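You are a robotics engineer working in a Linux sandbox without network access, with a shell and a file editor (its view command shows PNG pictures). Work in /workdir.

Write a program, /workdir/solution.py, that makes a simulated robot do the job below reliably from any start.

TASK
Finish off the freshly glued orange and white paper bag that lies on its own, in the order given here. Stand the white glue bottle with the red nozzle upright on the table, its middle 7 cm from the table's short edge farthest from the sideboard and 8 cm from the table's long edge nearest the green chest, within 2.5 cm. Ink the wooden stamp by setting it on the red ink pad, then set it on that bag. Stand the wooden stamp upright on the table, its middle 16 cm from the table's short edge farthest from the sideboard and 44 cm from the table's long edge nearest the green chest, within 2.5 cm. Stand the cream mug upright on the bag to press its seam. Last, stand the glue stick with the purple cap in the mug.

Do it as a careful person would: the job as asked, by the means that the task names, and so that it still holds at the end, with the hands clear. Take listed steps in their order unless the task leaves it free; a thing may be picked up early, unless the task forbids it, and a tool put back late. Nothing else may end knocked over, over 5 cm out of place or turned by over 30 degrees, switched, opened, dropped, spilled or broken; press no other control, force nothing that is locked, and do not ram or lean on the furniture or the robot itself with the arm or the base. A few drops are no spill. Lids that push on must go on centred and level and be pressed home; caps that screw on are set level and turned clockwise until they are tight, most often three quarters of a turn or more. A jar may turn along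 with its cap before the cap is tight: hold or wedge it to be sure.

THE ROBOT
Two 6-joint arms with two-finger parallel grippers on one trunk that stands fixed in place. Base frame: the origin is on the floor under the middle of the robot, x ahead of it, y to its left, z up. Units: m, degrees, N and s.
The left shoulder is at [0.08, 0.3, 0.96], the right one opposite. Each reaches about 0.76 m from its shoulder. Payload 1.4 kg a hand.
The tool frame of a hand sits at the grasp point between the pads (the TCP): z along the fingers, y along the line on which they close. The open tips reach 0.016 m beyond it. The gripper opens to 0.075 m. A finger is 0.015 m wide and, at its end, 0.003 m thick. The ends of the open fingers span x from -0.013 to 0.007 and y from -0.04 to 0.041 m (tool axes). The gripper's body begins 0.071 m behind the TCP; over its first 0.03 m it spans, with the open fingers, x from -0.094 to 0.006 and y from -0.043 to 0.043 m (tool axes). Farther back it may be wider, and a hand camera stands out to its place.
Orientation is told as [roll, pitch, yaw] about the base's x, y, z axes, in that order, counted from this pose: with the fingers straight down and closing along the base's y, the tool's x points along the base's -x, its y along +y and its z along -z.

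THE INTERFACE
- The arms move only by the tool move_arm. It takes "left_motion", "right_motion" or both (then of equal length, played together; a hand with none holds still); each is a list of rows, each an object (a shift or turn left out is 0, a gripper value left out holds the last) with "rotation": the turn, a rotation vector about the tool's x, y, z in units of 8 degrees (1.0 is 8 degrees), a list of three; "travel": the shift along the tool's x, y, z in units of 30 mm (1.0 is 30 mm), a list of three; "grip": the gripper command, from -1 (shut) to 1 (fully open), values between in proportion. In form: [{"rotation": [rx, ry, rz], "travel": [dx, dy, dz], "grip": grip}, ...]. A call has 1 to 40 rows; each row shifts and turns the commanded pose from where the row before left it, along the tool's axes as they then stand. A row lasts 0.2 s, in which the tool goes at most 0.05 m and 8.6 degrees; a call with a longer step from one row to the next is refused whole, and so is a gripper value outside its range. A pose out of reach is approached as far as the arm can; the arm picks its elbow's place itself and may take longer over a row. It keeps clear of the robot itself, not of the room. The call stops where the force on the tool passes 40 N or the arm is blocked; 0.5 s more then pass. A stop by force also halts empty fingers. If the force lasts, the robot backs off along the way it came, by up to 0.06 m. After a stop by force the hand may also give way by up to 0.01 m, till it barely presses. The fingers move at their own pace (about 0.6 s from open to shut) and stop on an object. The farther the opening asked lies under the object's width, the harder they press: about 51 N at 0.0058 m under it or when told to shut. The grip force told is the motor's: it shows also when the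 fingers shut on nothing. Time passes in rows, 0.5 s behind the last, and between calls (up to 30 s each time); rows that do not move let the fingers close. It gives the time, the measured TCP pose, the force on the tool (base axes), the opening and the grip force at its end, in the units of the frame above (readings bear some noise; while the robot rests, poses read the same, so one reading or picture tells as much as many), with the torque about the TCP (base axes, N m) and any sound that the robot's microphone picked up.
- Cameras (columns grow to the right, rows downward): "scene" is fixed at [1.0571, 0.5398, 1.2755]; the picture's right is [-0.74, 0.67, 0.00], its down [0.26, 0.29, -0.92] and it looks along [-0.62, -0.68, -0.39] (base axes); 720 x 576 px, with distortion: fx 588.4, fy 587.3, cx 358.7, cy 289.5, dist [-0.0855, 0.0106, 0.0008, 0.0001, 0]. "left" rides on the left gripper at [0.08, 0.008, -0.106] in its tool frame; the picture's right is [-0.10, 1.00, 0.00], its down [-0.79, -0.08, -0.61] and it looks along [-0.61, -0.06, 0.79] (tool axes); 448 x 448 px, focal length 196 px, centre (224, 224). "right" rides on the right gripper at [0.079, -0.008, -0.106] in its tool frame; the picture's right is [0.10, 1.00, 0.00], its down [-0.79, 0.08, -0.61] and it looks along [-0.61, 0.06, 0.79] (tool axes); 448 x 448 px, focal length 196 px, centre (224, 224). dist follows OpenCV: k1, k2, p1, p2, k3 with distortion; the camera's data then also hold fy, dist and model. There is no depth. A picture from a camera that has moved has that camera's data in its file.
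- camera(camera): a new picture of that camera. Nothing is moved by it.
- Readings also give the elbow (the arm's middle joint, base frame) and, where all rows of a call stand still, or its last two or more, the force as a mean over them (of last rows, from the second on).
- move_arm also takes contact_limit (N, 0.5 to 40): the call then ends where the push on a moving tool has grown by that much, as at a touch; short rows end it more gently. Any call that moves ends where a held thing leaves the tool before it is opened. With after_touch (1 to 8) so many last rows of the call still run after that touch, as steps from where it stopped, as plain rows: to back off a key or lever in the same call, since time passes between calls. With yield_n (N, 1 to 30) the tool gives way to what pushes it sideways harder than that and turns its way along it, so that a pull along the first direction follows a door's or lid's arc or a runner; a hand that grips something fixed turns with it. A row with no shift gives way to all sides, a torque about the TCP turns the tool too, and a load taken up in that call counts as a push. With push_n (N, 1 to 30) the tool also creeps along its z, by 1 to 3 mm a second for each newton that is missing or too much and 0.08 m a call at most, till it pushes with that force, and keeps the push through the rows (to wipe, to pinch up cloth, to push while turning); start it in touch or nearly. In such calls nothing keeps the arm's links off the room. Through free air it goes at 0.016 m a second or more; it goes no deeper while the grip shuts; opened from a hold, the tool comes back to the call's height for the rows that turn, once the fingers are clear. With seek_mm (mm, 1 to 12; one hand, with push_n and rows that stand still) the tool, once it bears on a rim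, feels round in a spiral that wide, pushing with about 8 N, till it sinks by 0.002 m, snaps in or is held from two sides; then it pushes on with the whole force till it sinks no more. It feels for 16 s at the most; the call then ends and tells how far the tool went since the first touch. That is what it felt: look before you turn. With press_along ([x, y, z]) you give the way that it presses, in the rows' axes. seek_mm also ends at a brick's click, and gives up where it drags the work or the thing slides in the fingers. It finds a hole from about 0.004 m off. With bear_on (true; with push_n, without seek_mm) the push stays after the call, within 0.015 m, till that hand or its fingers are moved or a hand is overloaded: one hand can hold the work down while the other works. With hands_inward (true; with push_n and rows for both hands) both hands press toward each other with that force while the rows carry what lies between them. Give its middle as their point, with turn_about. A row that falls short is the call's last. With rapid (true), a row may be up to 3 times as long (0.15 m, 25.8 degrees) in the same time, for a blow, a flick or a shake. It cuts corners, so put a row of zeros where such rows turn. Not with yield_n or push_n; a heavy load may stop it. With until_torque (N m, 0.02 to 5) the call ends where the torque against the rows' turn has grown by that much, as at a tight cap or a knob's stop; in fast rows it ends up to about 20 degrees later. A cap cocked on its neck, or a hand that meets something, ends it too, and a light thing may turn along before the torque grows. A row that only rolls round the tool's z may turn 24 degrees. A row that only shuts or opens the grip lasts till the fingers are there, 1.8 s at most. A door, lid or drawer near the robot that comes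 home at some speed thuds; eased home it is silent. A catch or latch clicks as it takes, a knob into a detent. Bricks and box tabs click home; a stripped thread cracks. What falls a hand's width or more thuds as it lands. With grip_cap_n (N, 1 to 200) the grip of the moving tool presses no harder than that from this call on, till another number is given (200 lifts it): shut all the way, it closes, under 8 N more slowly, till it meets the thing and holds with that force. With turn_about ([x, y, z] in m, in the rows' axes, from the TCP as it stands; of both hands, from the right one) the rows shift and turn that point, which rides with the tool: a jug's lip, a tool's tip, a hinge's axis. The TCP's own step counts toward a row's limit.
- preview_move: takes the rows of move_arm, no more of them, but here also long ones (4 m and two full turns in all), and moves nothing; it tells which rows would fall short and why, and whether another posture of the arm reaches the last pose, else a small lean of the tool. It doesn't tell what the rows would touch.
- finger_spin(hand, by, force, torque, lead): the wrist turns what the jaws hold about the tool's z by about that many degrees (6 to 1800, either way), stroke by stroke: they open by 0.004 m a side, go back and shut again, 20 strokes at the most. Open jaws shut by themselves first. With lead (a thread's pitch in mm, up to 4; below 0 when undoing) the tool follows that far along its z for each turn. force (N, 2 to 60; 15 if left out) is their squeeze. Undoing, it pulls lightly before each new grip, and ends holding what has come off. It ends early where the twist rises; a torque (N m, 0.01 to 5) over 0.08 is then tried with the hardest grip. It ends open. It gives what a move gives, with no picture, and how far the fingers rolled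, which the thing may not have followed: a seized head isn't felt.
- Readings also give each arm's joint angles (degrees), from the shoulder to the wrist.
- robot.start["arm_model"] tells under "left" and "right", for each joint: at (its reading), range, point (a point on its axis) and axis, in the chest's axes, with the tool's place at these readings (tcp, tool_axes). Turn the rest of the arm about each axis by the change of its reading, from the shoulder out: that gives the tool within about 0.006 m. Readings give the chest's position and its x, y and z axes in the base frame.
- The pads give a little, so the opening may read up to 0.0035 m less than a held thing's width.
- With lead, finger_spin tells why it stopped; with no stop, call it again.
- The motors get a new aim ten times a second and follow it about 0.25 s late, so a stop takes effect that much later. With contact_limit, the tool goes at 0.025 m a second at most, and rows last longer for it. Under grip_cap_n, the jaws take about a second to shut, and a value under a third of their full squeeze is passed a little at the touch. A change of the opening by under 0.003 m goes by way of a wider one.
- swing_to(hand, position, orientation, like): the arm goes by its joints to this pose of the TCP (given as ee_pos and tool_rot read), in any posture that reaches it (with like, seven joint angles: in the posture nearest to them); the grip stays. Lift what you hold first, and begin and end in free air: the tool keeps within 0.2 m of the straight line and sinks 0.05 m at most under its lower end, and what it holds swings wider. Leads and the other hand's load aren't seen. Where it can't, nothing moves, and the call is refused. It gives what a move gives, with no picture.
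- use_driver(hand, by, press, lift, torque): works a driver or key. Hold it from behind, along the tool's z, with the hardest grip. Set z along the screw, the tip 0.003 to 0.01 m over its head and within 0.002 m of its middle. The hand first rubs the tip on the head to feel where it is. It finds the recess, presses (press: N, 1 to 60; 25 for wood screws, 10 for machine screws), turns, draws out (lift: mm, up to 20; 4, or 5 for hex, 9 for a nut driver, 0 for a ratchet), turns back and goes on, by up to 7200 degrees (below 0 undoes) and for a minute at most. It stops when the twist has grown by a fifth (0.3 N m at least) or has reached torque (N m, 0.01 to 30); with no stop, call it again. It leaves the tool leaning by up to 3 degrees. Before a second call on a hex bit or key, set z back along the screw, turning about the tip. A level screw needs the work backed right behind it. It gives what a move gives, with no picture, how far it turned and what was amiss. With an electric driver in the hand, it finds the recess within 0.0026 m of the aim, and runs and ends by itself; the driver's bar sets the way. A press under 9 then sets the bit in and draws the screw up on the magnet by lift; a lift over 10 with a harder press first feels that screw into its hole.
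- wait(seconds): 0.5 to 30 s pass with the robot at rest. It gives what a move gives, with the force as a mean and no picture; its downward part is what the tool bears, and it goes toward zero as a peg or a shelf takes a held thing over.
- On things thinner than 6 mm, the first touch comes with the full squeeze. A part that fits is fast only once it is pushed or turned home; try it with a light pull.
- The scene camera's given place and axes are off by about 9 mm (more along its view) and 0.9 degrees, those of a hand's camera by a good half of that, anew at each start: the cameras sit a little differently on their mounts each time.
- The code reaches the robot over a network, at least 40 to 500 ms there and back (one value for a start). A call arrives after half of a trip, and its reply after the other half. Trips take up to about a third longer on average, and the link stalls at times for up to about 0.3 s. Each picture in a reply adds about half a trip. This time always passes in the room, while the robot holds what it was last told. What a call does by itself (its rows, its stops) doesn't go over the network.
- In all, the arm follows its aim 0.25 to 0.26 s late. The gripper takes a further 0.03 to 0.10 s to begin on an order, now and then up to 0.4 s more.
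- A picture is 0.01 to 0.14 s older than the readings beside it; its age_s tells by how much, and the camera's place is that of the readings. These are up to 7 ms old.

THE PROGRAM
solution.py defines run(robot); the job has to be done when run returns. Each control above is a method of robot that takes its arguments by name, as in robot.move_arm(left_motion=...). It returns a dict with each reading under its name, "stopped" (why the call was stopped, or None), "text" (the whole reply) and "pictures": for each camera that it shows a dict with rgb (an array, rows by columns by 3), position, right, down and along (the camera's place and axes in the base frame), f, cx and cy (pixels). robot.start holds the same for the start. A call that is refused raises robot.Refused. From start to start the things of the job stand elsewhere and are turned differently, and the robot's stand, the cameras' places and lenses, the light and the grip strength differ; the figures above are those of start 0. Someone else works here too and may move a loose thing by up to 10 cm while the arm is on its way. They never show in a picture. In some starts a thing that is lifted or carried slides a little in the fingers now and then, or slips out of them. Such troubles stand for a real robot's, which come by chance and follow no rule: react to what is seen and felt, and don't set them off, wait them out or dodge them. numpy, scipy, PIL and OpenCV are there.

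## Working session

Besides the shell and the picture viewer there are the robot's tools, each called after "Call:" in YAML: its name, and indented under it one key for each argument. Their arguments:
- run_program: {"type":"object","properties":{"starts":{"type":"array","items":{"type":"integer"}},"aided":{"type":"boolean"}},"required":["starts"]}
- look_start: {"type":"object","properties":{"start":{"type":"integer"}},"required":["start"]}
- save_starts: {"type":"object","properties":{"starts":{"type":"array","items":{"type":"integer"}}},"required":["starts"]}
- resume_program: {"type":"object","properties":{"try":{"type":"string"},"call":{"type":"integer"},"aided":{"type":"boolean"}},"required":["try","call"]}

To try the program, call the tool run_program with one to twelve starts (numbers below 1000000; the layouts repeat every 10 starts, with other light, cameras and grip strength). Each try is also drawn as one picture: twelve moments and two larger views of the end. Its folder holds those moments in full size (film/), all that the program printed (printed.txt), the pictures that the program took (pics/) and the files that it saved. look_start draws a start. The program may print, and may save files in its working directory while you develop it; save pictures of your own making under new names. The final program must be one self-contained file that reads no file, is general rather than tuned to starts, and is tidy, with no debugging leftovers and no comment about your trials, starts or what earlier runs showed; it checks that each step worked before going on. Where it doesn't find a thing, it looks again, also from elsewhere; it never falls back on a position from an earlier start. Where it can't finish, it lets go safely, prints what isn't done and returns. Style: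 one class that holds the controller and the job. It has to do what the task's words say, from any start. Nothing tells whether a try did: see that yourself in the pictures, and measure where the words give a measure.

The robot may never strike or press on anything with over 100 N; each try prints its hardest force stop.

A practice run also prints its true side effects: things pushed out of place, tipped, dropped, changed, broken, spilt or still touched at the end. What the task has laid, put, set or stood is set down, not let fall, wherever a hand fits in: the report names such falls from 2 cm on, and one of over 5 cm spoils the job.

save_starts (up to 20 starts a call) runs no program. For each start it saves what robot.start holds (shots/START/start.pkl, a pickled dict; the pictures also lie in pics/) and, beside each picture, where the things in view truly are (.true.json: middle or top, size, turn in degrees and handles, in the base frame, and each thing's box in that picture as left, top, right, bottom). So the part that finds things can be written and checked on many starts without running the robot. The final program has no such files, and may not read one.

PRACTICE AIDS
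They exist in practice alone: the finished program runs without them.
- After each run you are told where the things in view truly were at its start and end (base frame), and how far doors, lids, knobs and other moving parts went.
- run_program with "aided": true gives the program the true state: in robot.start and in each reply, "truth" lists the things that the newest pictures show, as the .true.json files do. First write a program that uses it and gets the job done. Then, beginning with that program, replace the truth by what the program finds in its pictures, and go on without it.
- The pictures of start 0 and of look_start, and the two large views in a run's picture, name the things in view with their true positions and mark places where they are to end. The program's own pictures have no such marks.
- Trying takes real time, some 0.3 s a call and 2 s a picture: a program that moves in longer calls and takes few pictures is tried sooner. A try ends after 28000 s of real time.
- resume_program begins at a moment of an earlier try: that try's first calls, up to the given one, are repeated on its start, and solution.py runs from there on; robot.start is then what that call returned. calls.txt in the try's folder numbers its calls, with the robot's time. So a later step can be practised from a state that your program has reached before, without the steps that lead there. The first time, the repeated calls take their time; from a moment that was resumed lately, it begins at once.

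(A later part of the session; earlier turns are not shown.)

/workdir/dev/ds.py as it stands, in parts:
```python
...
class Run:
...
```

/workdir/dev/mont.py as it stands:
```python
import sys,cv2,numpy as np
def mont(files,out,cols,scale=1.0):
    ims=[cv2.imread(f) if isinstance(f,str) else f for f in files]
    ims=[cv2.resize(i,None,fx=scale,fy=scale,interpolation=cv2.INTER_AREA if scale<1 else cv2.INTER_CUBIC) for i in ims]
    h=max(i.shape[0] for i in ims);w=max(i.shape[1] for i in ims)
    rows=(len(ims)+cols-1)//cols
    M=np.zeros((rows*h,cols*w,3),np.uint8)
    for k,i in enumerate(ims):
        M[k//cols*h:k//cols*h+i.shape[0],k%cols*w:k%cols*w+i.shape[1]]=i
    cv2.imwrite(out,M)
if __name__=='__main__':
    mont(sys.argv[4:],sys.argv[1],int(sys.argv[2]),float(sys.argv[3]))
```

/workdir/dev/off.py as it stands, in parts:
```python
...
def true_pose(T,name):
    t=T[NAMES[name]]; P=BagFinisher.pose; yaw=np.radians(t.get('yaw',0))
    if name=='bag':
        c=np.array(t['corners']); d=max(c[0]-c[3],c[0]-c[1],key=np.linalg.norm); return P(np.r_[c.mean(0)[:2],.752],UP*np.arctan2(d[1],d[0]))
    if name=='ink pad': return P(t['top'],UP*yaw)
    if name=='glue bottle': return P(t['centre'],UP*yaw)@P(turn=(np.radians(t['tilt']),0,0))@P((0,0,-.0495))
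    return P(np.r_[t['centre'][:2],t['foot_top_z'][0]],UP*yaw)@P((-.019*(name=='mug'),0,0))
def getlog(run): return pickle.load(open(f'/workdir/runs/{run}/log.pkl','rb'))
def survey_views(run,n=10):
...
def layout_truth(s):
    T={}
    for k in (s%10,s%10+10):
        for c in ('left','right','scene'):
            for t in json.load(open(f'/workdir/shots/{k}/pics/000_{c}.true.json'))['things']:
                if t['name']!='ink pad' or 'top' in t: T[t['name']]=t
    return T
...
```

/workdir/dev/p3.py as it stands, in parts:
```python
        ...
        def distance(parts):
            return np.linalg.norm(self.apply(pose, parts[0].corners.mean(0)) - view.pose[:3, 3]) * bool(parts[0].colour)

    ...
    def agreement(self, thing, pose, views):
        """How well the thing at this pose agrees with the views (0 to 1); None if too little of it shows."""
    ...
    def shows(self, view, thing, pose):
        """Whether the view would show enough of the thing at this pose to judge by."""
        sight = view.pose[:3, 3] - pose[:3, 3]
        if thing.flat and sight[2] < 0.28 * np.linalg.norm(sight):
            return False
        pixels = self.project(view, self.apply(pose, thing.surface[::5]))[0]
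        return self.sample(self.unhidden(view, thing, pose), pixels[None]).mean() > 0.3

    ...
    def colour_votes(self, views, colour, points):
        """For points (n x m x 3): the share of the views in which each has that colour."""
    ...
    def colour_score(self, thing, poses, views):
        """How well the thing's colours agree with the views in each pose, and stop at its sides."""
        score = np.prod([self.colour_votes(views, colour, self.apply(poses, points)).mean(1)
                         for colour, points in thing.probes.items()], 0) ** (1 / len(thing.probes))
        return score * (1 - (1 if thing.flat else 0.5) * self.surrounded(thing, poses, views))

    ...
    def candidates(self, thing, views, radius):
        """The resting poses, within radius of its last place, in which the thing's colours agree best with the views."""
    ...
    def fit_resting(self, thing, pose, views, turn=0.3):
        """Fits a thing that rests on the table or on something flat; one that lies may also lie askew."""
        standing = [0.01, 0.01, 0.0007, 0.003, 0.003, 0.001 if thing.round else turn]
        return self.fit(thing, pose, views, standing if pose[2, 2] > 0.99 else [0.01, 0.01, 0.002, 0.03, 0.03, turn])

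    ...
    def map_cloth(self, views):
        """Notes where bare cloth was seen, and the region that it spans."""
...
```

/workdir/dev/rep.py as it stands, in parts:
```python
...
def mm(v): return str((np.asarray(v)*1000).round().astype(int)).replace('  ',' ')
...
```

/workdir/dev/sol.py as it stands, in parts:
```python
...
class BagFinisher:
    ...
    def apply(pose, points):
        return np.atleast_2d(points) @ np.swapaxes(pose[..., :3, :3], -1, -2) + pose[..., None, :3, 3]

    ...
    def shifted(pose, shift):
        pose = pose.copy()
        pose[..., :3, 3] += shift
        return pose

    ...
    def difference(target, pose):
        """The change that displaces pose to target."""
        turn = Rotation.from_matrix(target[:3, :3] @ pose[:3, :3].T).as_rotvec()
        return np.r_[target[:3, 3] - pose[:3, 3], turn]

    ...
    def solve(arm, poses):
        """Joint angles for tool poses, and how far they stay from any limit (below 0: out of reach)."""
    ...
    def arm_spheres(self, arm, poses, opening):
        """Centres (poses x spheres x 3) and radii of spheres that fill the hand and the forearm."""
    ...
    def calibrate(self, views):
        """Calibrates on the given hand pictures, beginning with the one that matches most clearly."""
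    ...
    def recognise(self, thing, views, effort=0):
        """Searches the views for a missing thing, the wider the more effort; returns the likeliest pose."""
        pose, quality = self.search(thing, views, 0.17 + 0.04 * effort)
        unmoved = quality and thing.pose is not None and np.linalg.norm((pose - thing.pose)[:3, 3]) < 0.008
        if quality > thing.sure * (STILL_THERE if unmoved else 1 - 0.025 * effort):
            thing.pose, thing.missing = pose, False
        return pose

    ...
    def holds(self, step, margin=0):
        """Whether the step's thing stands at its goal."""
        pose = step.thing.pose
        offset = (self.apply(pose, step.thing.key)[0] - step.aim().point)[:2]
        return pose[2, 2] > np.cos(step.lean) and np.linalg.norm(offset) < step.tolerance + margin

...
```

```bash
cd /workdir; export OMP_NUM_THREADS=1 OPENBLAS_NUM_THREADS=1; cat dev/off.py; cat > dev/u1.py <<'EOF'
from off import *
from rep import *
run=sys.argv[1]; log=getlog(run); notes=log[0]['notes']
for n in notes:
    if n['name']=='take_view': print(n['n']-1,n['r']['cam'],n['r']['matched'],mm(n['r']['pose'][:3,3]),end=' | ')
print()
for n in notes:
    if n['name']=='search': print(n['n'],n['thing'],round(n['r'][1],2),None if n['r'][0] is None else mm(n['r'][0][:3,3]))
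print({t['name']:t.get('centre') or t.get('top') for t in log[0]['truth']})
EOF
cd dev; python u1.py 010_start1028; python mont.py a.png 3 1 ../runs/010_start1028/pics/000_scene.png ../runs/010_start1028/pics/0{00,03,06,08,10}_left.png
```

```text
import sys,time; sys.path.insert(0,'/workdir/dev')
from lib import load,truth,table,pickle,np,cv2,json
from mont import mont
from sol import *
np.set_printoptions(precision=1,suppress=True,linewidth=200)
def draw(B,view,items,k=1.5):
    im=cv2.resize(view.rgb[...,::-1],None,fx=k,fy=k,interpolation=cv2.INTER_CUBIC)
    for thing,pose in items:
        if pose is None: continue
        for _,px,_,_ in B.outline(view,thing,pose,np.ones_like(view.free)):
            for p in px: cv2.circle(im,np.int32((p*k-.5)*4).tolist(),3,(0,255,0),-1,shift=2)
    return im
def from_log(run,idx):
    log=pickle.load(open(f'/workdir/runs/{run}/log.pkl','rb'))
    B=BagFinisher(Record(start=log[0])); B.scenes=[B.make_view('scene',log[0]['pictures']['scene'])]
    V=[B.make_view(h,log[0]['pictures'][h]) for h in HANDS]
    for i in idx:
        B.reading=log[i]; V.append(B.make_view(log[i]['tag'],log[i]['pictures'][log[i]['tag']]))
    return B,V,log
NAMES={'glue bottle':'glue bottle','stamp':'rubber stamp','mug':'mug','glue stick':'glue stick','ink pad':'ink pad','bag':'folded bag blank'}
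def true_pose(T,name):
    t=T[NAMES[name]]; P=BagFinisher.pose; yaw=np.radians(t.get('yaw',0))
    if name=='bag':
        c=np.array(t['corners']); d=max(c[0]-c[3],c[0]-c[1],key=np.linalg.norm); return P(np.r_[c.mean(0)[:2],.752],UP*np.arctan2(d[1],d[0]))
    if name=='ink pad': return P(t['top'],UP*yaw)
    if name=='glue bottle': return P(t['centre'],UP*yaw)@P(turn=(np.radians(t['tilt']),0,0))@P((0,0,-.0495))
    return P(np.r_[t['centre'][:2],t['foot_top_z'][0]],UP*yaw)@P((-.019*(name=='mug'),0,0))
def getlog(run): return pickle.load(open(f'/workdir/runs/{run}/log.pkl','rb'))
def survey_views(run,n=10):
    log=getlog(run); st=log[0]
    B=BagFinisher(Record(start=st)); B.scenes=[B.make_view('scene',st['pictures']['scene'])]
    V=[B.make_view(h,st['pictures'][h]) for h in HANDS]
    for e in log[1:]:
        if e['call']!='camera': B.reading.update({k:v for k,v in e.items() if k!='pictures'}); continue
        c=e['args']['camera']; v=B.make_view(c,e['pictures'][c])
        if c=='scene': B.scenes.append(v); break
        V.append(v)
    return B,V,log
def layout_truth(s):
    T={}
    for k in (s%10,s%10+10):
        for c in ('left','right','scene'):
            for t in json.load(open(f'/workdir/shots/{k}/pics/000_{c}.true.json'))['things']:
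                if t['name']!='ink pad' or 'top' in t: T[t['name']]=t
    return T
RUNS=[0,1,2,3,4,5,8,9,11,16]
3 left False [ 330 306 1063] | 5 left False [ 443 280 1058] | 7 left False [ 469 123 1028] | 9 left False [ 383  90 1054] | 12 right False [ 332 -297 1078] | 14 right False [ 450 -283 1060] | 16 right False [ 470 -123 1009] | 18 right False [ 382 -108 1059] | 20 scene False [1180 -180 1238] | 22 left True [ 541 352 1065] | 23 scene False [1183 -168 1231] | 25 left True [ 454 352 1068] | 26 scene False [1183 -167 1231] | 29 right True [ 233 -43 1055] | 30 scene False [1182 -167 1231] | 33 left True [ 265 612 1074] | 34 scene False [1183 -163 1231] | 36 left True [ 372 320 1047] | 37 scene False [1183 -163 1231] | 39 left True [ 247 304 1063] | 40 scene False [1183 -163 1232] | 42 left True [ 612 271 1059] | 43 scene False [1183 -163 1232] | 45 left True [ 499 503 1074] | 46 scene False [1184 -163 1232] | 48 left True [ 424 590 1059] | 49 scene False [1184 -163 1232] | 
21 glue stick 0.83 [ 392 -235 751]
21 glue bottle 0 [732 319 777]
24 glue bottle 0 [694 301 777]
27 glue bottle 0 [709 304 776]
31 glue bottle 0 [313 475 765]
35 glue bottle 0 [403 256 775]
38 glue bottle 0 [747 319 776]
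41 glue bottle 0 [747 319 776]
44 glue bottle 0 [654 374 750]
47 glue bottle 0 [416 244 774]
50 glue bottle 0 [717 272 777]
{'glue bottle': [0.303, -0.238, 0.765], 'rubber stamp': [0.547, 0.072, 0.789], 'ink pad': [0.553, -0.023, 0.764], 'folded bag blank': [0.279, -0.047, 0.751], 'mug': [0.614, -0.266, 0.797], 'glue stick': [0.396, -0.237, 0.798], 'drink sachet': [0.389, 0.414, 0.781], 'jar lid': [0.453, -0.219, 0.775], 'pressed-flat bag blank': [0.37, 0.206, 0.761], 'balm jar': [0.453, -0.219, 0.764], 'printed sheet': [0.328, 0.251, 0.752]}
```

View /workdir/dev/a.png

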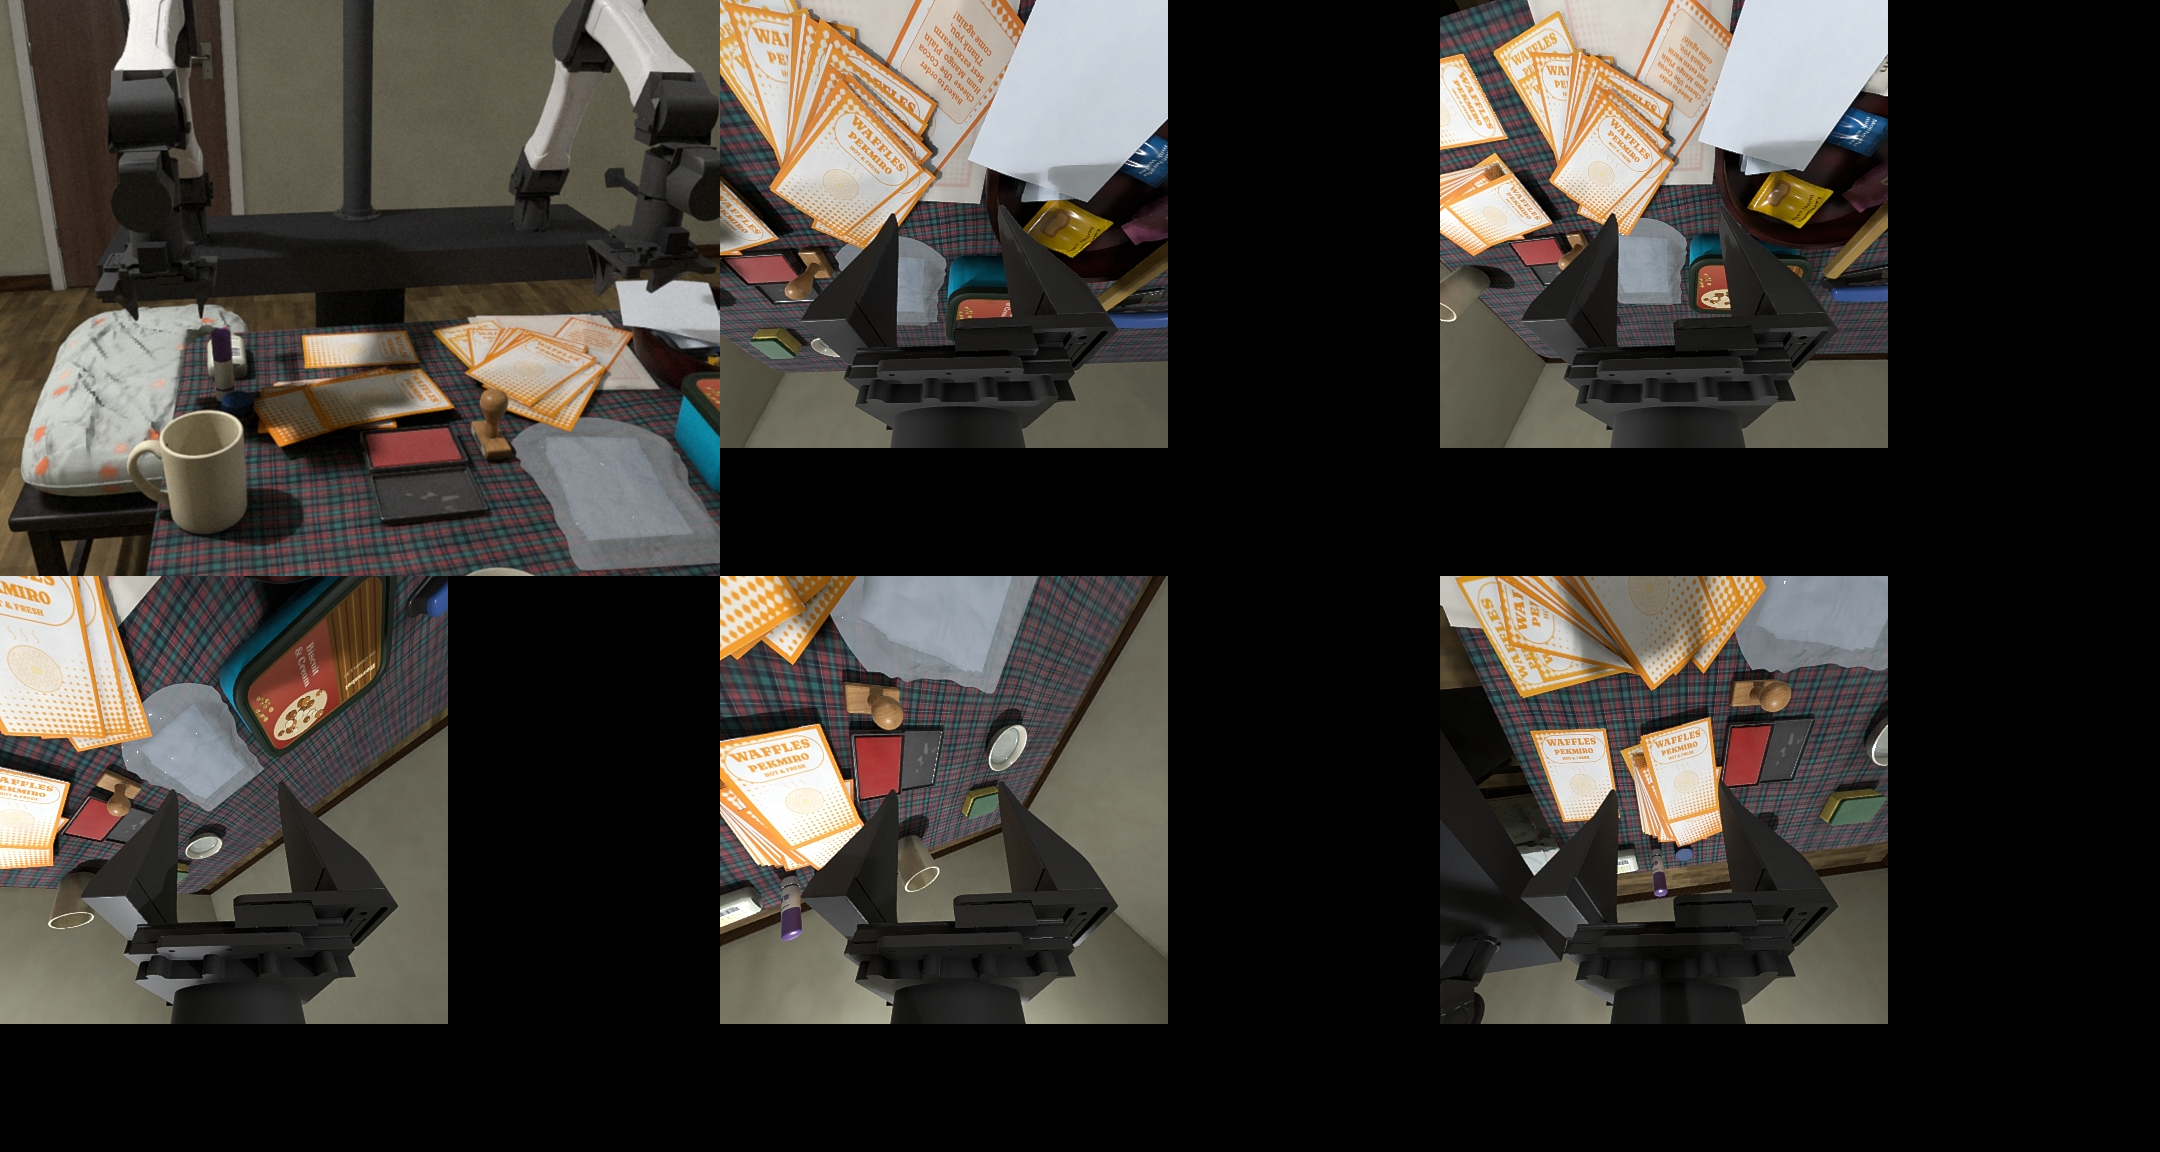

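```bash
cd /workdir/dev; export OMP_NUM_THREADS=1 OPENBLAS_NUM_THREADS=1; python mont.py a.png 3 1 ../runs/010_start1028/pics/0{00,14,17,19,22}_right.png; cat > u2.py <<'EOF'
from off import *
run=sys.argv[1]
B,V,log=survey_views(run); B.calibrate(V); print([any(v is m for m in B.matched) for v in V])
views=V+B.scenes[-1:]; B.map_cloth(views); T=layout_truth(int(run.split('start')[1]))
st=B.things['glue stick']; B.recognise(st,views)
th=B.things['glue bottle']; tp=true_pose(T,'glue bottle')
for v in views: v.colours={}
pickle.dump((B,views,tp),open('/tmp/u2.pkl','wb'))
p,q=B.fit_resting(th,tp,views); print('true fit',q,B.difference(p,tp)*1000,'score',B.colour_score(th,p[None],views))
for c,pts in th.probes.items(): print(c,B.colour_votes(views,c,B.apply(p[None],pts)).round(2))
print([ (B.shows(v,th,p),B.agreement(th,p,[v])) for v in views])
C=B.candidates(th,views,1)
for c in C: print(c[:3,3]*1000,c[2,:3],B.colour_score(th,c[None],views))
EOF
python u2.py 010_start1028
```

```text
[True, True, True, True, True, True, True, True, True, True]
true fit 0.82580896897969 [ -4.2   2.3   0.2 -14.5  24.4  19.4] score [0.3]
white [[0.9 0.7 0.9 0.9 0.9 0.9 0.7 0.7 0.9 0.9 0.9 0.7 0.4 0.4 0.6 0.9 0.4 0.4 0.4 0.4 0.4 0.9 0.4 0.4 0.4 0.4 0.4 0.9 0.4 0.4 0.4 0.4 0.4 0.9 0.4 0.4]]
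red [[0.4 0.4 0.4 0.4 0.4 0.4 0.4 0.4 0.2 0.4 0.4 0.4 0.  0.  0.  0.  0.  0. ]]
[(np.False_, None), (np.True_, np.float64(0.8192438329269066)), (np.False_, None), (np.False_, None), (np.True_, np.float64(0.8136146763976015)), (np.False_, None), (np.True_, np.float64(0.8206102344082579)), (np.False_, None), (np.False_, None), (np.False_, None), (np.True_, np.float64(0.8018238788744578))]
[651.  320.2 776.5] [-1.  0.  0.] [0.5]
[637.  351.4 765. ] [0. 1. 0.] [0.5]
[619.5 350.6 776.5] [-1.  0.  0.] [0.5]
[620.9 365.3 765. ] [0. 1. 0.] [0.4]
[243.1 527.6 776.5] [-1.  0.  0.] [0.4]
```

View /workdir/dev/a.png

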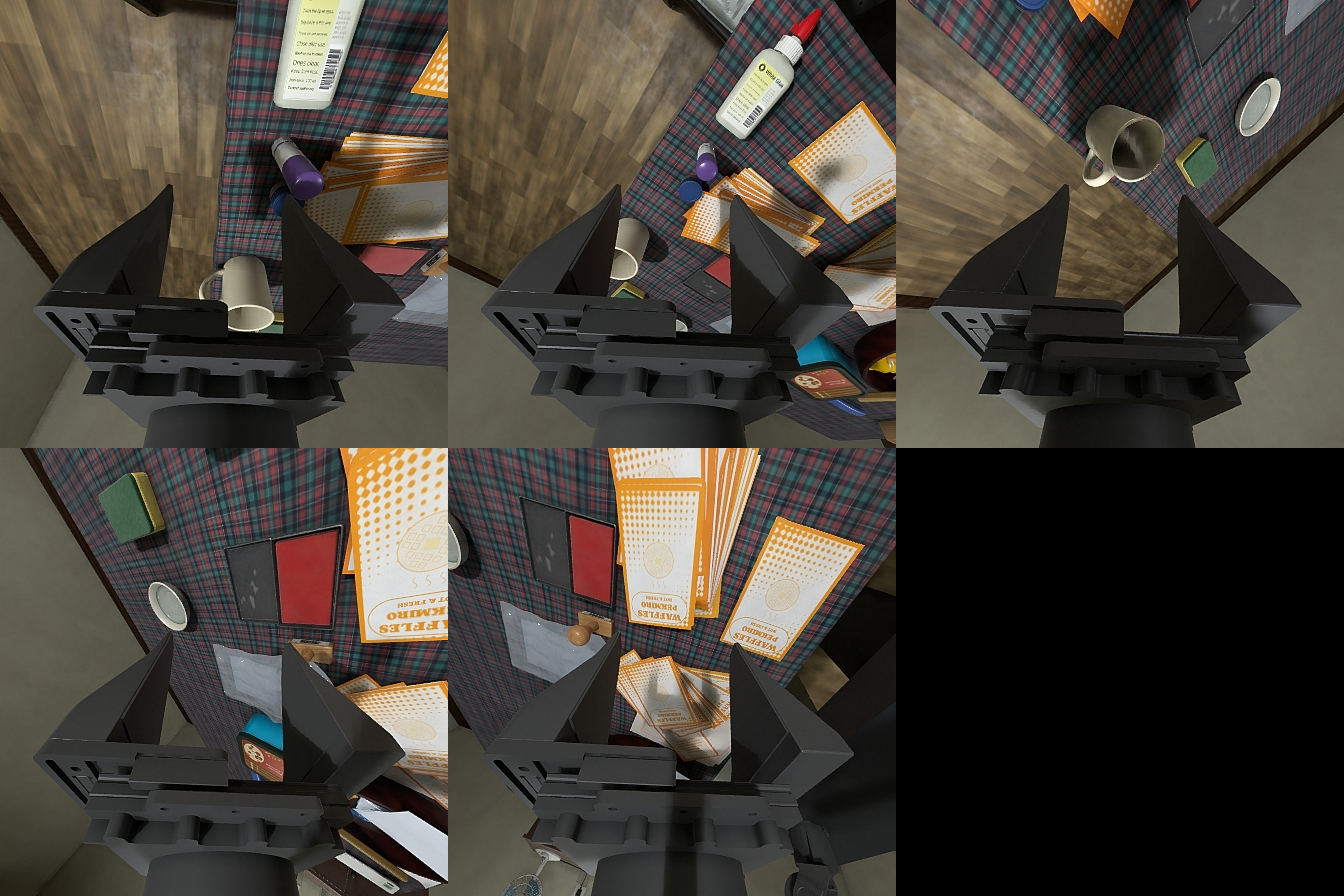

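```bash
cd /workdir/dev; export OMP_NUM_THREADS=1 OPENBLAS_NUM_THREADS=1; python rep.py 010_start1000 3 160 190 | cut -c1-170 | grep -v -E "track (glue|ink|bag|stamp)"; python rep.py pics 010_start1000 165 180
```

```text
162 move True x4 [0 0 0] [-0.1 -0.1 -0. ]
165 grip r w61.7 f0.0 F[0.2, 0.0, -0.3]
167 move True x2 [ 1 0 -1] [ 0.1  0.1 -0.2]
169   track mug [.94] | err[-5 -5 2] tilt 1/0 foot0.75
169 == d the stamp at its place True off[0 2]t0 | err[-5 -6 1] tilt 0/0 foot0.75
169 PLAN mug right c3.5 lean49>48 t3
170 grip r w35.6 f0.0 F[2.2, 0.4, -1.2]
173   track mug [.96] | err[-6 -5 3] tilt 1/0 foot0.75
174 move True x1 [-2 3 -3] [ 0.2  0.8 -0. ]
175 TRUE MOVE mug [20 5 0] tilt 0
175 MISSING mug [.98]
175 still_fits FALSE
177 move True x2 [2 0 5] [-0.1 -0.7 -0.1]
177 pick_up FALSE
180   search mug 0.96 was [.96] d[20 5 0]
180 find mug looks3 | err[-5 -6 3] tilt 0/0 foot0.75
180 == stand the mug on the bag False off[ 382 -222]t0 | err[-5 -6 3] tilt 0/0 foot0.75
180 PLAN mug right c6.6 lean56>56 t4
181 grip r w35.6 f0.1 F[3.4, 0.2, -0.1]
184   track mug [.96] | err[-6 -6 3] tilt 1/0 foot0.75
186 move True x2 [-3 2 -3] [0.1 0.9 0.3]
187 TRUE MOVE mug [20 4 0] tilt 0
187 MISSING mug [.93]
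187 still_fits FALSE
189 move True x2 [1 0 4] [ 0.3 -0.6  0.1]
189 pick_up FALSE
   Giving up: I cannot get the mug to its place.
Not done: stand the mug on the bag; stand the glue stick in the mug.
calls 258 real 894
```

View /workdir/dev/a.png

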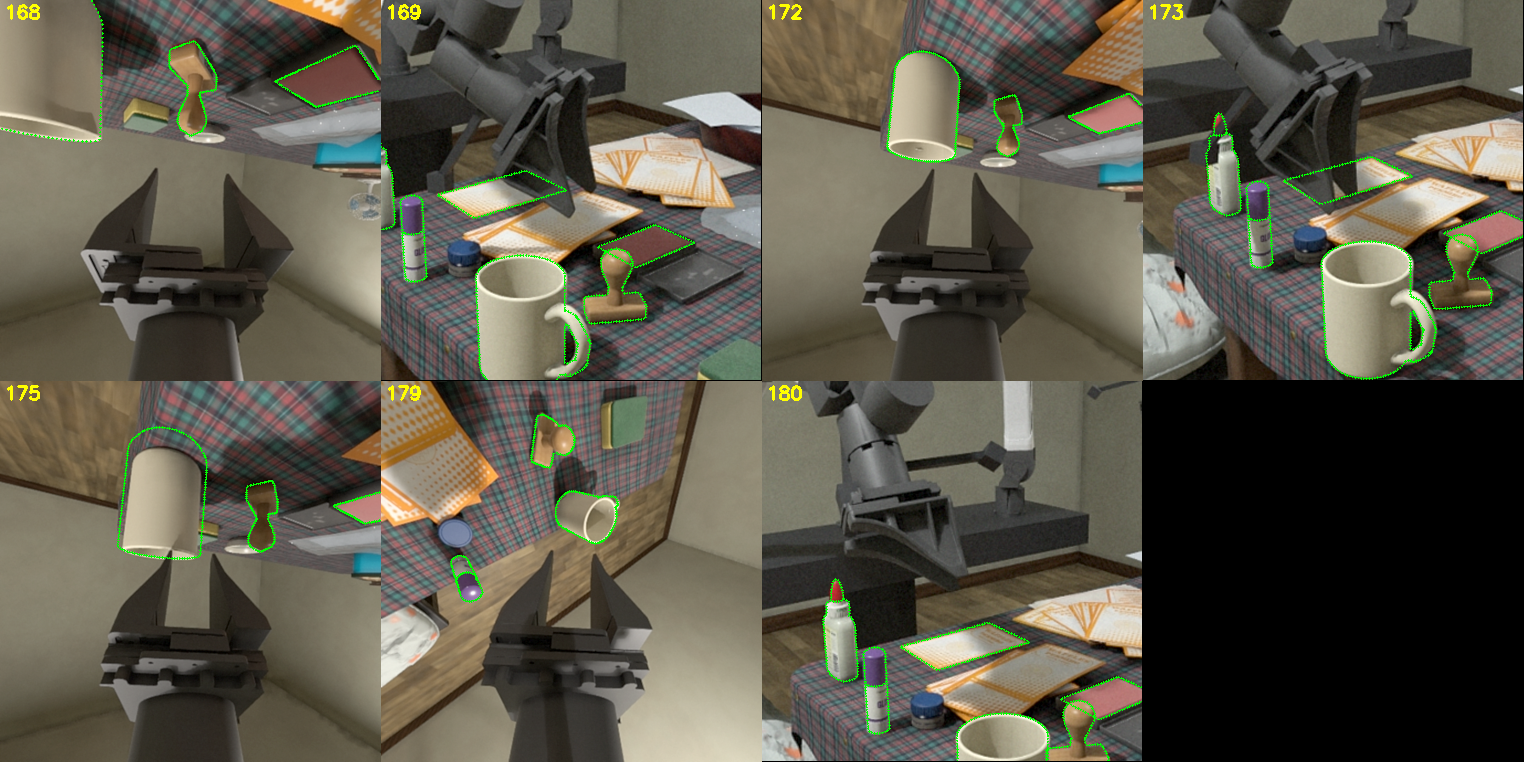

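```bash
cd /workdir/dev; export OMP_NUM_THREADS=1 OPENBLAS_NUM_THREADS=1; cat t21.py | head -30; cat > u3.py <<'EOF'
from ds import *
R=Run(sys.argv[1]); B=R.B; lo=int(sys.argv[2])
n=[n for n in R.notes if n['name']=='plan_next' and n['n']>=lo][0]; r=n['r']; th=B.things[r['thing']]; P=n['poses'][th.name]; arm=B.arms[r['hand']]
T=P@r['grasp']; print('tool',mm(T[:3,3]),T[:3,:3].round(2).tolist(),'shift',mm(r['shift']),'thing',mm(P[:3,3]))
for s in np.linspace(1,0,11):
    t=B.shifted(T,s*r['shift']); c,rad=B.arm_spheres(arm,t[None],th.holds[0].opening); d=B.distance(th.tree,B.apply(np.linalg.inv(P),c[0]))-rad; k=d.argmin()
    print(round(s,1),round(d[k]*1000,1),mm(B.apply(np.linalg.inv(t),c[0,k])[0]),np.degrees(B.solve(arm,t)[0]),round(float(B.solve(arm,t)[1]),3))
for i in range(lo,lo+10):
    e=R.log[i]
    if e['call']=='move_arm': print(i,len(e['args'][arm.hand+'_motion']),e[arm.hand+'_ee_pos'],e[arm.hand+'_tool_rot'],e[arm.hand+'_force'])
for m in R.notes:
    if lo<=m['n']<lo+10 and m['name'] in('move_to','take_view','travel'): print(m['n']-1,m['name'],mm(m['tools'][arm.hand][:3,3]-T[:3,3]))
EOF
python u3.py 010_start1000 169;python u3.py 010_start1000 180; ls ../runs/010_start1000/film; grep -n -i "mug" ../runs/010_start1000/calls.txt | head
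```

```text
from ds import *
def state(R,n):
    B=R.B
    for k,t in B.things.items(): t.pose=n['poses'][k].copy(); t.held=False
    B.map_cloth(R.survey); 
    for k,t in B.things.items(): t.pose=R.n0['poses'][k].copy()
    B.map_clutter()
    for k,t in B.things.items(): t.pose=n['poses'][k].copy()
    return B
if __name__=='__main__':
    R=Run('007_start104'); n=[n for n in R.notes if n['name']=='carry' and n['n']>=212][0]; print(mm(n['poses']['mug'][:3,3]), {k:mm(p[:3,3]) for k,p in n['poses'].items()}); print([mm(m['poses']['mug'][:3,3]) for m in R.notes if m['name']=='check_load' and m['n']==212])
    B=R.B
    for g in ([216,217],[219,220],[219,223,224],[223,227,228]):
        for k,t in B.things.items(): t.pose=n['poses'][k].copy()
        t=B.things['mug']; t.missing=True; t0=time.time(); P,q=B.search(t,[R.view(i) for i in g],.17); print(g,round(q,2),mm(B.apply(P,np.array(MID['mug']))[0]-B.apply(R.G,np.array([.619,-.229,.8]))[0]),np.degrees(np.arccos(min(P[2,2],1))).round(),round(time.time()-t0,1))
    R=Run('007_start108'); n=[n for n in R.notes if n['name']=='carry' and n['r'] is None][0]; B=state(R,n); h=[h for h in HANDS if n['grasps'][h] is not None][0]; arm=B.arms[h]; t=B.things['glue bottle']; t.held=True; G=n['grasps'][h]; tool=n['tools'][h]
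    print(n['n'],h,mm(tool[:3,3]),mm(G[:3,3]),G[:3,2].round(2).tolist(),mm(B.apply(t.pose,t.surface)[:,2].min()))
    for goal in [B.on_the_table(t,BOTTLE_PLACE)]+[B.make_goal(t,s,rest=r) for r in (0,1) for s in B.free_spots(t)[:4]]:
        pl=B.placings(t,arm,t.holds[0],G,t.pose,goal); print(mm(goal.point),len(goal.poses),len(pl),[B.carry_route(t,arm,G,tool,p.pose,goal) is not None for p in pl[:8]])
    print('clear',B.clearance(arm,tool[None],.053,B.obstacles(t.name)),B.solve(arm,tool)[1])
tool [ 718 -250 831] [[-0.6, -0.41, 0.68], [-0.27, 0.91, 0.31], [-0.75, 0.0, -0.66]] shift [-48 -22 67] thing [ 735 -282 752]
1.0 39.9 [ 3 -20 14] [ -1.2  49.5  63.   21.8  71.2 -17.1] 0.243
0.9 32.3 [ 3 -20 14] [ -0.9  51.1  61.5  21.5  71.4 -17. ] 0.234
0.8 25.3 [ 3 -20 14] [ -0.7  52.8  60.   21.3  71.5 -16.8] 0.223
0.7 18.5 [ 3 -20 14] [ -0.5  54.6  58.3  21.2  71.7 -16.6] 0.211
0.6 12.5 [ 3 -20 14] [ -0.2  56.4  56.5  21.2  71.9 -16.4] 0.198
0.5 9.2 [ 3 -20 14] [  0.   58.2  54.5  21.2  72.  -16.3] 0.185
0.4 8.5 [ 1 -22  4] [  0.2  60.2  52.4  21.4  72.2 -16.1] 0.17
0.3 7.7 [ 0 -23 -2] [  0.5  62.2  50.   21.7  72.4 -15.9] 0.153
0.2 6.9 [ -2 -25 -17] [  0.7  64.4  47.4  22.1  72.5 -15.8] 0.135
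0.1 5.8 [ -4 -27 -26] [  0.9  66.7  44.4  22.7  72.7 -15.6] 0.114
0.0 5.0 [ -6 -29 -37] [  1.1  69.1  41.1  23.6  72.8 -15.5] 0.091
170 2 [0.6839, -0.1719, 0.8899] [-0.2, -60.3, 29.5] [2.2, 0.4, -1.2]
171 4 [0.6753, -0.2684, 0.8953] [-0.5, -50.6, 25.1] [-7.7, 1.7, 0.8]
174 5 [0.707, -0.257, 0.8672] [-1.4, -51.8, 25.5] [-8.9, 0.1, 1.4]
176 4 [0.6772, -0.2707, 0.896] [-0.9, -50.7, 24.9] [-5.5, 1.7, -1.7]
177 1 [0.6783, -0.2695, 0.9006] [-0.9, -51.2, 25.2] [-7.6, 1.2, -2.7]
178 22 [0.6213, -0.2228, 0.9606] [38.4, 6.6, -103.9] [9.4, -0.4, 0.4]
168 take_view [-38 73 52]
169 take_view [-38 73 52]
171 travel [-49 -23 58]
172 take_view [-48 -22 59]
173 take_view [-48 -22 59]
174 move_to [-17 -12 30]
175 take_view [-16 -14 30]
177 move_to [-45 -26 64]
tool [ 749 -314 831] [[-0.55, 0.13, 0.82], [0.08, 0.99, -0.1], [-0.83, 0.01, -0.56]] shift [-59  7 61] thing [ 755 -277 752]
1.0 36.3 [ 3 20 14] [ 0.7 47.6 73.3  3.1 96.3  4.8] 0.316
0.9 28.7 [ 3 20 14] [ 0.6 49.5 71.3  3.2 96.3  4.8] 0.302
0.8 21.4 [ 3 20 14] [ 0.6 51.5 69.2  3.4 96.2  4.7] 0.287
0.7 15.1 [ 3 20 14] [ 0.5 53.4 67.   3.6 96.1  4.7] 0.272
0.6 9.3 [ 3 20 14] [ 0.4 55.4 64.6  4.  96.1  4.6] 0.255
0.5 6.9 [ 2 21 9] [ 0.3 57.5 62.1  4.4 96.   4.6] 0.237
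0.4 5.6 [ 1 22 4] [ 0.2 59.7 59.4  5.  95.9  4.5] 0.218
0.3 4.3 [-1 24 -9] [ 0.2 62.  56.4  5.7 95.9  4.5] 0.198
0.2 2.7 [ -2 25 -17] [ 0.1 64.3 53.2  6.5 95.8  4.5] 0.175
0.1 1.4 [ -4 27 -26] [ 0.  66.9 49.6  7.6 95.8  4.4] 0.15
0.0 0.2 [ -6 29 -37] [-0.  69.6 45.6  8.9 95.7  4.4] 0.122
181 2 [0.6216, -0.2225, 0.9627] [38.7, 6.7, -103.9] [3.4, 0.2, -0.1]
182 16 [0.6934, -0.3008, 0.8883] [1.9, -57.6, -7.9] [-11.3, -0.8, -0.8]
185 5 [0.7333, -0.31, 0.866] [1.6, -59.7, -8.5] [-8.1, 0.0, 2.8]
186 1 [0.7334, -0.3074, 0.8657] [1.8, -59.9, -8.7] [-5.4, -0.3, 2.9]
188 5 [0.6962, -0.3045, 0.8915] [1.6, -58.9, -8.4] [6.8, -0.6, -0.7]
189 1 [0.6971, -0.3033, 0.8983] [1.2, -59.3, -8.3] [2.7, 0.3, -4.3]
179 take_view [-135  84 121]
180 take_view [-135  84 121]
182 travel [-62  7 50]
183 take_view [-62  8 51]
184 take_view [-62  8 51]
186 move_to [-22  1 28]
187 take_view [-21 -1 28]
00_0s.png
01_67s.png
02_114s.png
03_144s.png
04_189s.png
05_249s.png
06_319s.png
07_338s.png
08_380s.png
09_410s.png
10_436s.png
11_461s.png
```

```bash
cd /workdir/dev; export OMP_NUM_THREADS=1 OPENBLAS_NUM_THREADS=1; cat > u4.py <<'EOF'
from off import *
log=getlog(sys.argv[1]); ims=[]
for i in map(int,sys.argv[2:]):
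    c=log[i]['args']['camera']; im=np.asarray(log[i]['pictures'][c]['rgb'])[...,::-1]
    im=np.uint8(255*(im/255.)**.7)
    ims.append(cv2.resize(im[130:330,120:320],None,fx=3,fy=3,interpolation=cv2.INTER_CUBIC))
    print(i,log[i]['t'],[(t['centre'],t['yaw'],t['tilt']) for t in log[i]['truth'] if t['name']=='mug'])
mont(ims,'a.png',3)
EOF
python u4.py 010_start1000 175 187; python - <<'EOF'
from off import *
log=getlog('010_start1000')
for i in (172,173,179,183,184,191): print(i,log[i]['t'],[(t['centre'],t['yaw'],t['tilt']) for t in log[i]['truth'] if t['name']=='mug'])
for i in (174,185,186): print([ (np.round(r['travel'],2).tolist(),np.round(r['rotation'],2).tolist()) for r in log[i]['args']['right_motion']])
EOF
```

```text
Traceback (most recent call last):
  File "/workdir/dev/u4.py", line 7, in <module>
    print(i,log[i]['t'],[(t['centre'],t['yaw'],t['tilt']) for t in log[i]['truth'] if t['name']=='mug'])
            ~~~~~~^^^^^
KeyError: 't'
Traceback (most recent call last):
  File "<stdin>", line 3, in <module>
KeyError: 't'
```

View /workdir/dev/a.png

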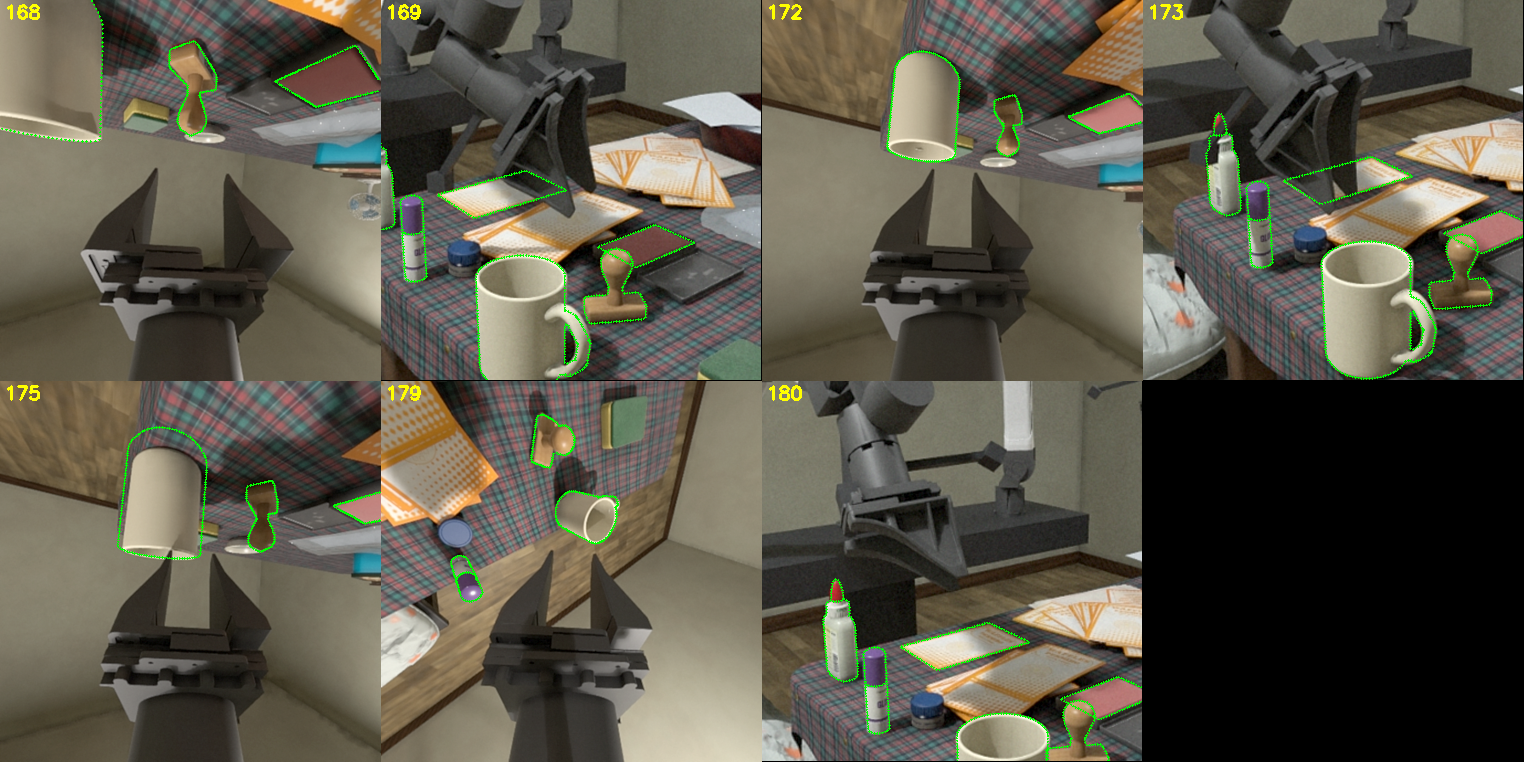

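```bash
cd /workdir/dev; export OMP_NUM_THREADS=1 OPENBLAS_NUM_THREADS=1; sed -i "s/log\[i\]\['t'\],//" u4.py; python u4.py 010_start1000 175 187; python - <<'EOF'
from off import *
log=getlog('010_start1000')
for i in (172,173,179,183,184,191): print(i,[(t['centre'],t['yaw'],t['tilt']) for t in log[i]['truth'] if t['name']=='mug'])
for i in (174,185,186): print([ (np.round(r['travel'],2).tolist(),np.round(r['rotation'],2).tolist()) for r in log[i]['args']['right_motion']])
EOF
```

```text
175 [([0.779, -0.269, 0.797], 7.0, 0)]
187 [([0.799, -0.265, 0.797], 20.0, 0)]
172 [([0.759, -0.274, 0.797], 8.0, 0)]
173 [([0.759, -0.274, 0.797], 8.0, 0)]
179 [([0.779, -0.269, 0.797], 7.0, 0)]
183 [([0.779, -0.269, 0.797], 7.0, 0)]
184 [([0.779, -0.269, 0.797], 7.0, 0)]
191 [([0.799, -0.265, 0.797], 20.0, 0)]
[([0.08, 0.03, 0.39], [0.03, 0.0, 0.02]), ([0.04, 0.02, 0.38], [0.02, -0.01, 0.01]), ([0.04, 0.01, 0.38], [0.01, -0.01, 0.01]), ([0.06, 0.02, 0.37], [0.0, 0.01, 0.01]), ([0.02, 0.01, 0.12], [0.0, 0.01, 0.01])]
[([0.25, -0.04, 0.37], [0.04, 0.06, -0.01]), ([0.16, -0.03, 0.37], [0.04, 0.03, -0.0]), ([0.09, -0.03, 0.37], [0.03, 0.01, 0.0]), ([0.06, -0.02, 0.38], [0.03, -0.02, 0.0]), ([0.02, -0.0, 0.13], [0.01, -0.01, 0.0])]
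[([0.15, 0.14, -0.07], [-0.03, 0.1, 0.02])]
```

View /workdir/dev/a.png

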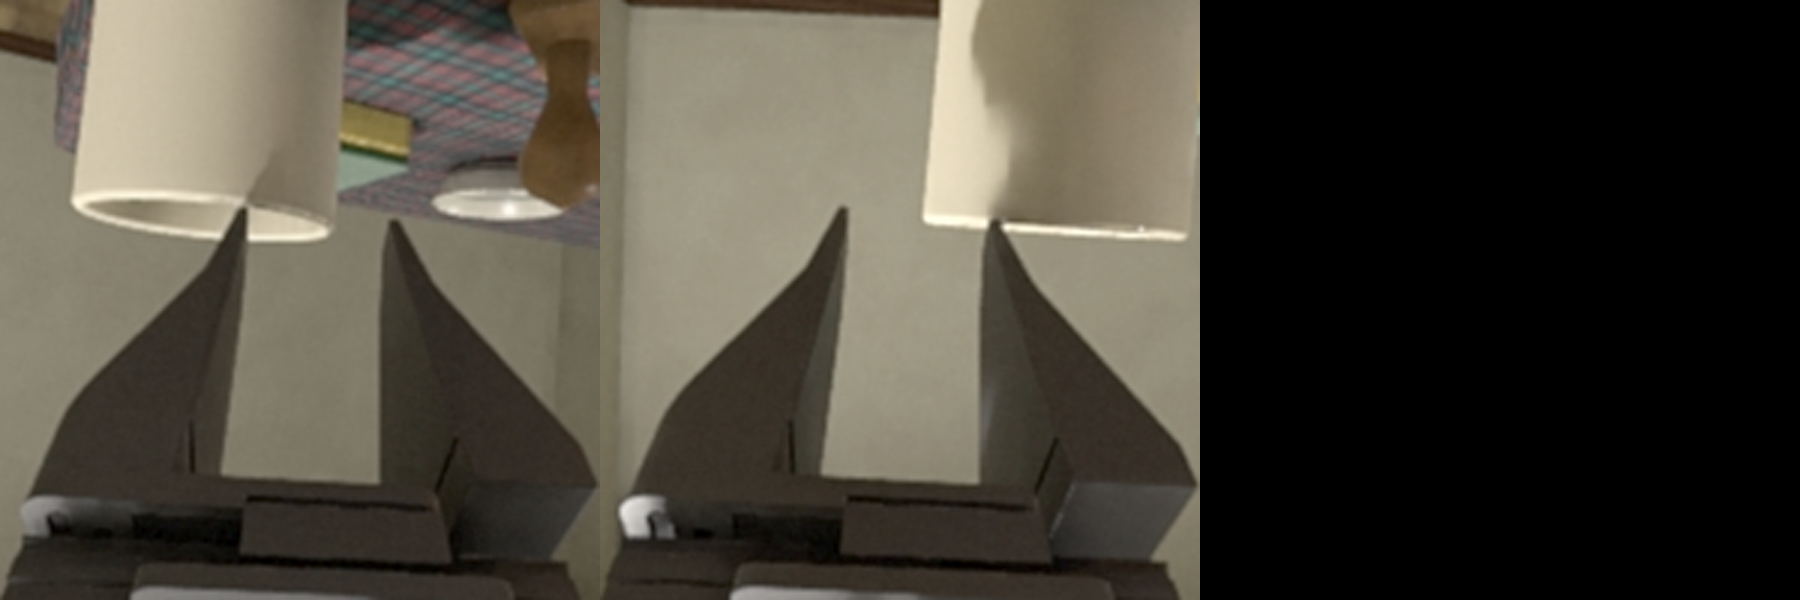

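```bash
cd /workdir/dev; export OMP_NUM_THREADS=1 OPENBLAS_NUM_THREADS=1; python rep.py 010_start1031 3 186 221 | cut -c1-150 | grep -v -E "track (glue b|ink|stamp)"; python rep.py pics 010_start1031 186 212
```

```text
185   track glue stick [.8] | err[ 5 -8 2] tilt 0/0 foot0.75
185 move True x0 [-1 1 -1] [0.3 0.4 0.3]
186 grip l w23.9 f21.0 F[-2.6, 1.5, 0.8]
187 move True x1 [-1 0 1] [-0.  -0.1 -0. ]
189 load q0.79 G[-1 0 98] lean25 roll0 w23.9 | err[ 5 -8 2] tilt 1/0 foot0.772
189 FAULT belief of mug shifted [31.  8.]
190 move True x0 [ 0 0 -3] [0.3 0.9 0.2]
192 load q0.89 G[ -2  1 100] lean25 roll1 w23.2 | err[ 5 -7 2] tilt 1/1 foot0.873
192   track mug [.65] | err[26 -3 2] tilt 0/0 foot0.75
192   track bag [.96] | err[ 7 -2 2] tilt 1/None foot0
193 move True x1 [1 0 2] [ 0.1  0.4 -0.2]
195 load q0.88 G[ -2  1 100] lean25 roll0 w23.2 | err[ 5 -7 1] tilt 0/1 foot0.86
195   track mug [.62] | err[29 -3 2] tilt 0/0 foot0.75
195   track bag [.97] | err[ 7 -2 2] tilt 1/None foot0
197 move True x2 [2 0 2] [-0.  -0.4  0.3]
200 grip l w38.4 f0.1 F[0.1, 0.4, 5.3]
201 move True x1 [-2 1 0] [0.6 0.8 0.3]
203   track glue stick [.8] | err[ 2 -8 4] tilt 0/0 foot0.757
203   track mug [.59] | err[23 -4 2] tilt 0/0 foot0.75
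203   track bag [.95] | err[ 6 -2 2] tilt 1/None foot0
203 == he glue stick in the mug True off[20 3]t0 | err[ 2 -8 4] tilt 0/0 foot0.757
205   track glue stick [.0] | err[ 2 -8 4] tilt 0/0 foot0.757
205   track mug [.73] | err[23 -4 2] tilt 0/0 foot0.75
205   track bag [.97] | err[ 6 -2 2] tilt 1/None foot0
208   search glue stick 0.00 was [.0] d[ 7 0 -9]
211   search glue stick 0.65 was [.63] d[3 1 0]
211 find glue stick looks6 | err[ 5 -8 4] tilt 0/0 foot0.757
211 REVISED [np.True_, np.True_, np.True_, np.True_, np.False_, np.False_]
211 PLAN glue stick left c2.2 lean8>8 ASIDE t7
212 grip l w38.4 f0.1 F[3.0, -2.0, 1.1]
215   track glue stick [.8] | err[ 5 -6 4] tilt 0/0 foot0.757
215   track mug [.6] | err[19 -5 2] tilt 0/0 foot0.75
215   track bag [.93] | err[ 6 -1 2] tilt 1/None foot0
216 move True x1 [-1 1 -3] [0.4 0.8 0.2]
217   track glue stick [.54] | err[ 4 -6 4] tilt 0/0 foot0.757
219 move False x2 [-7 -1 -8] [-0.3  2.   0.4]
220 move True x1 [ 1 5 -3] [1.3 0.2 0.5]
220 pick_up FALSE
220 == stand the mug on the bag False off[8 5]t0 | err[19 -5 2] tilt 0/0 foot0.75
220 PLAN glue stick left c2.3 lean8>8 ASIDE t7
   Giving up: I cannot get the mug to its place.
Not done: stand the mug on the bag; stand the glue stick in the mug.
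calls 621 real 3843
```

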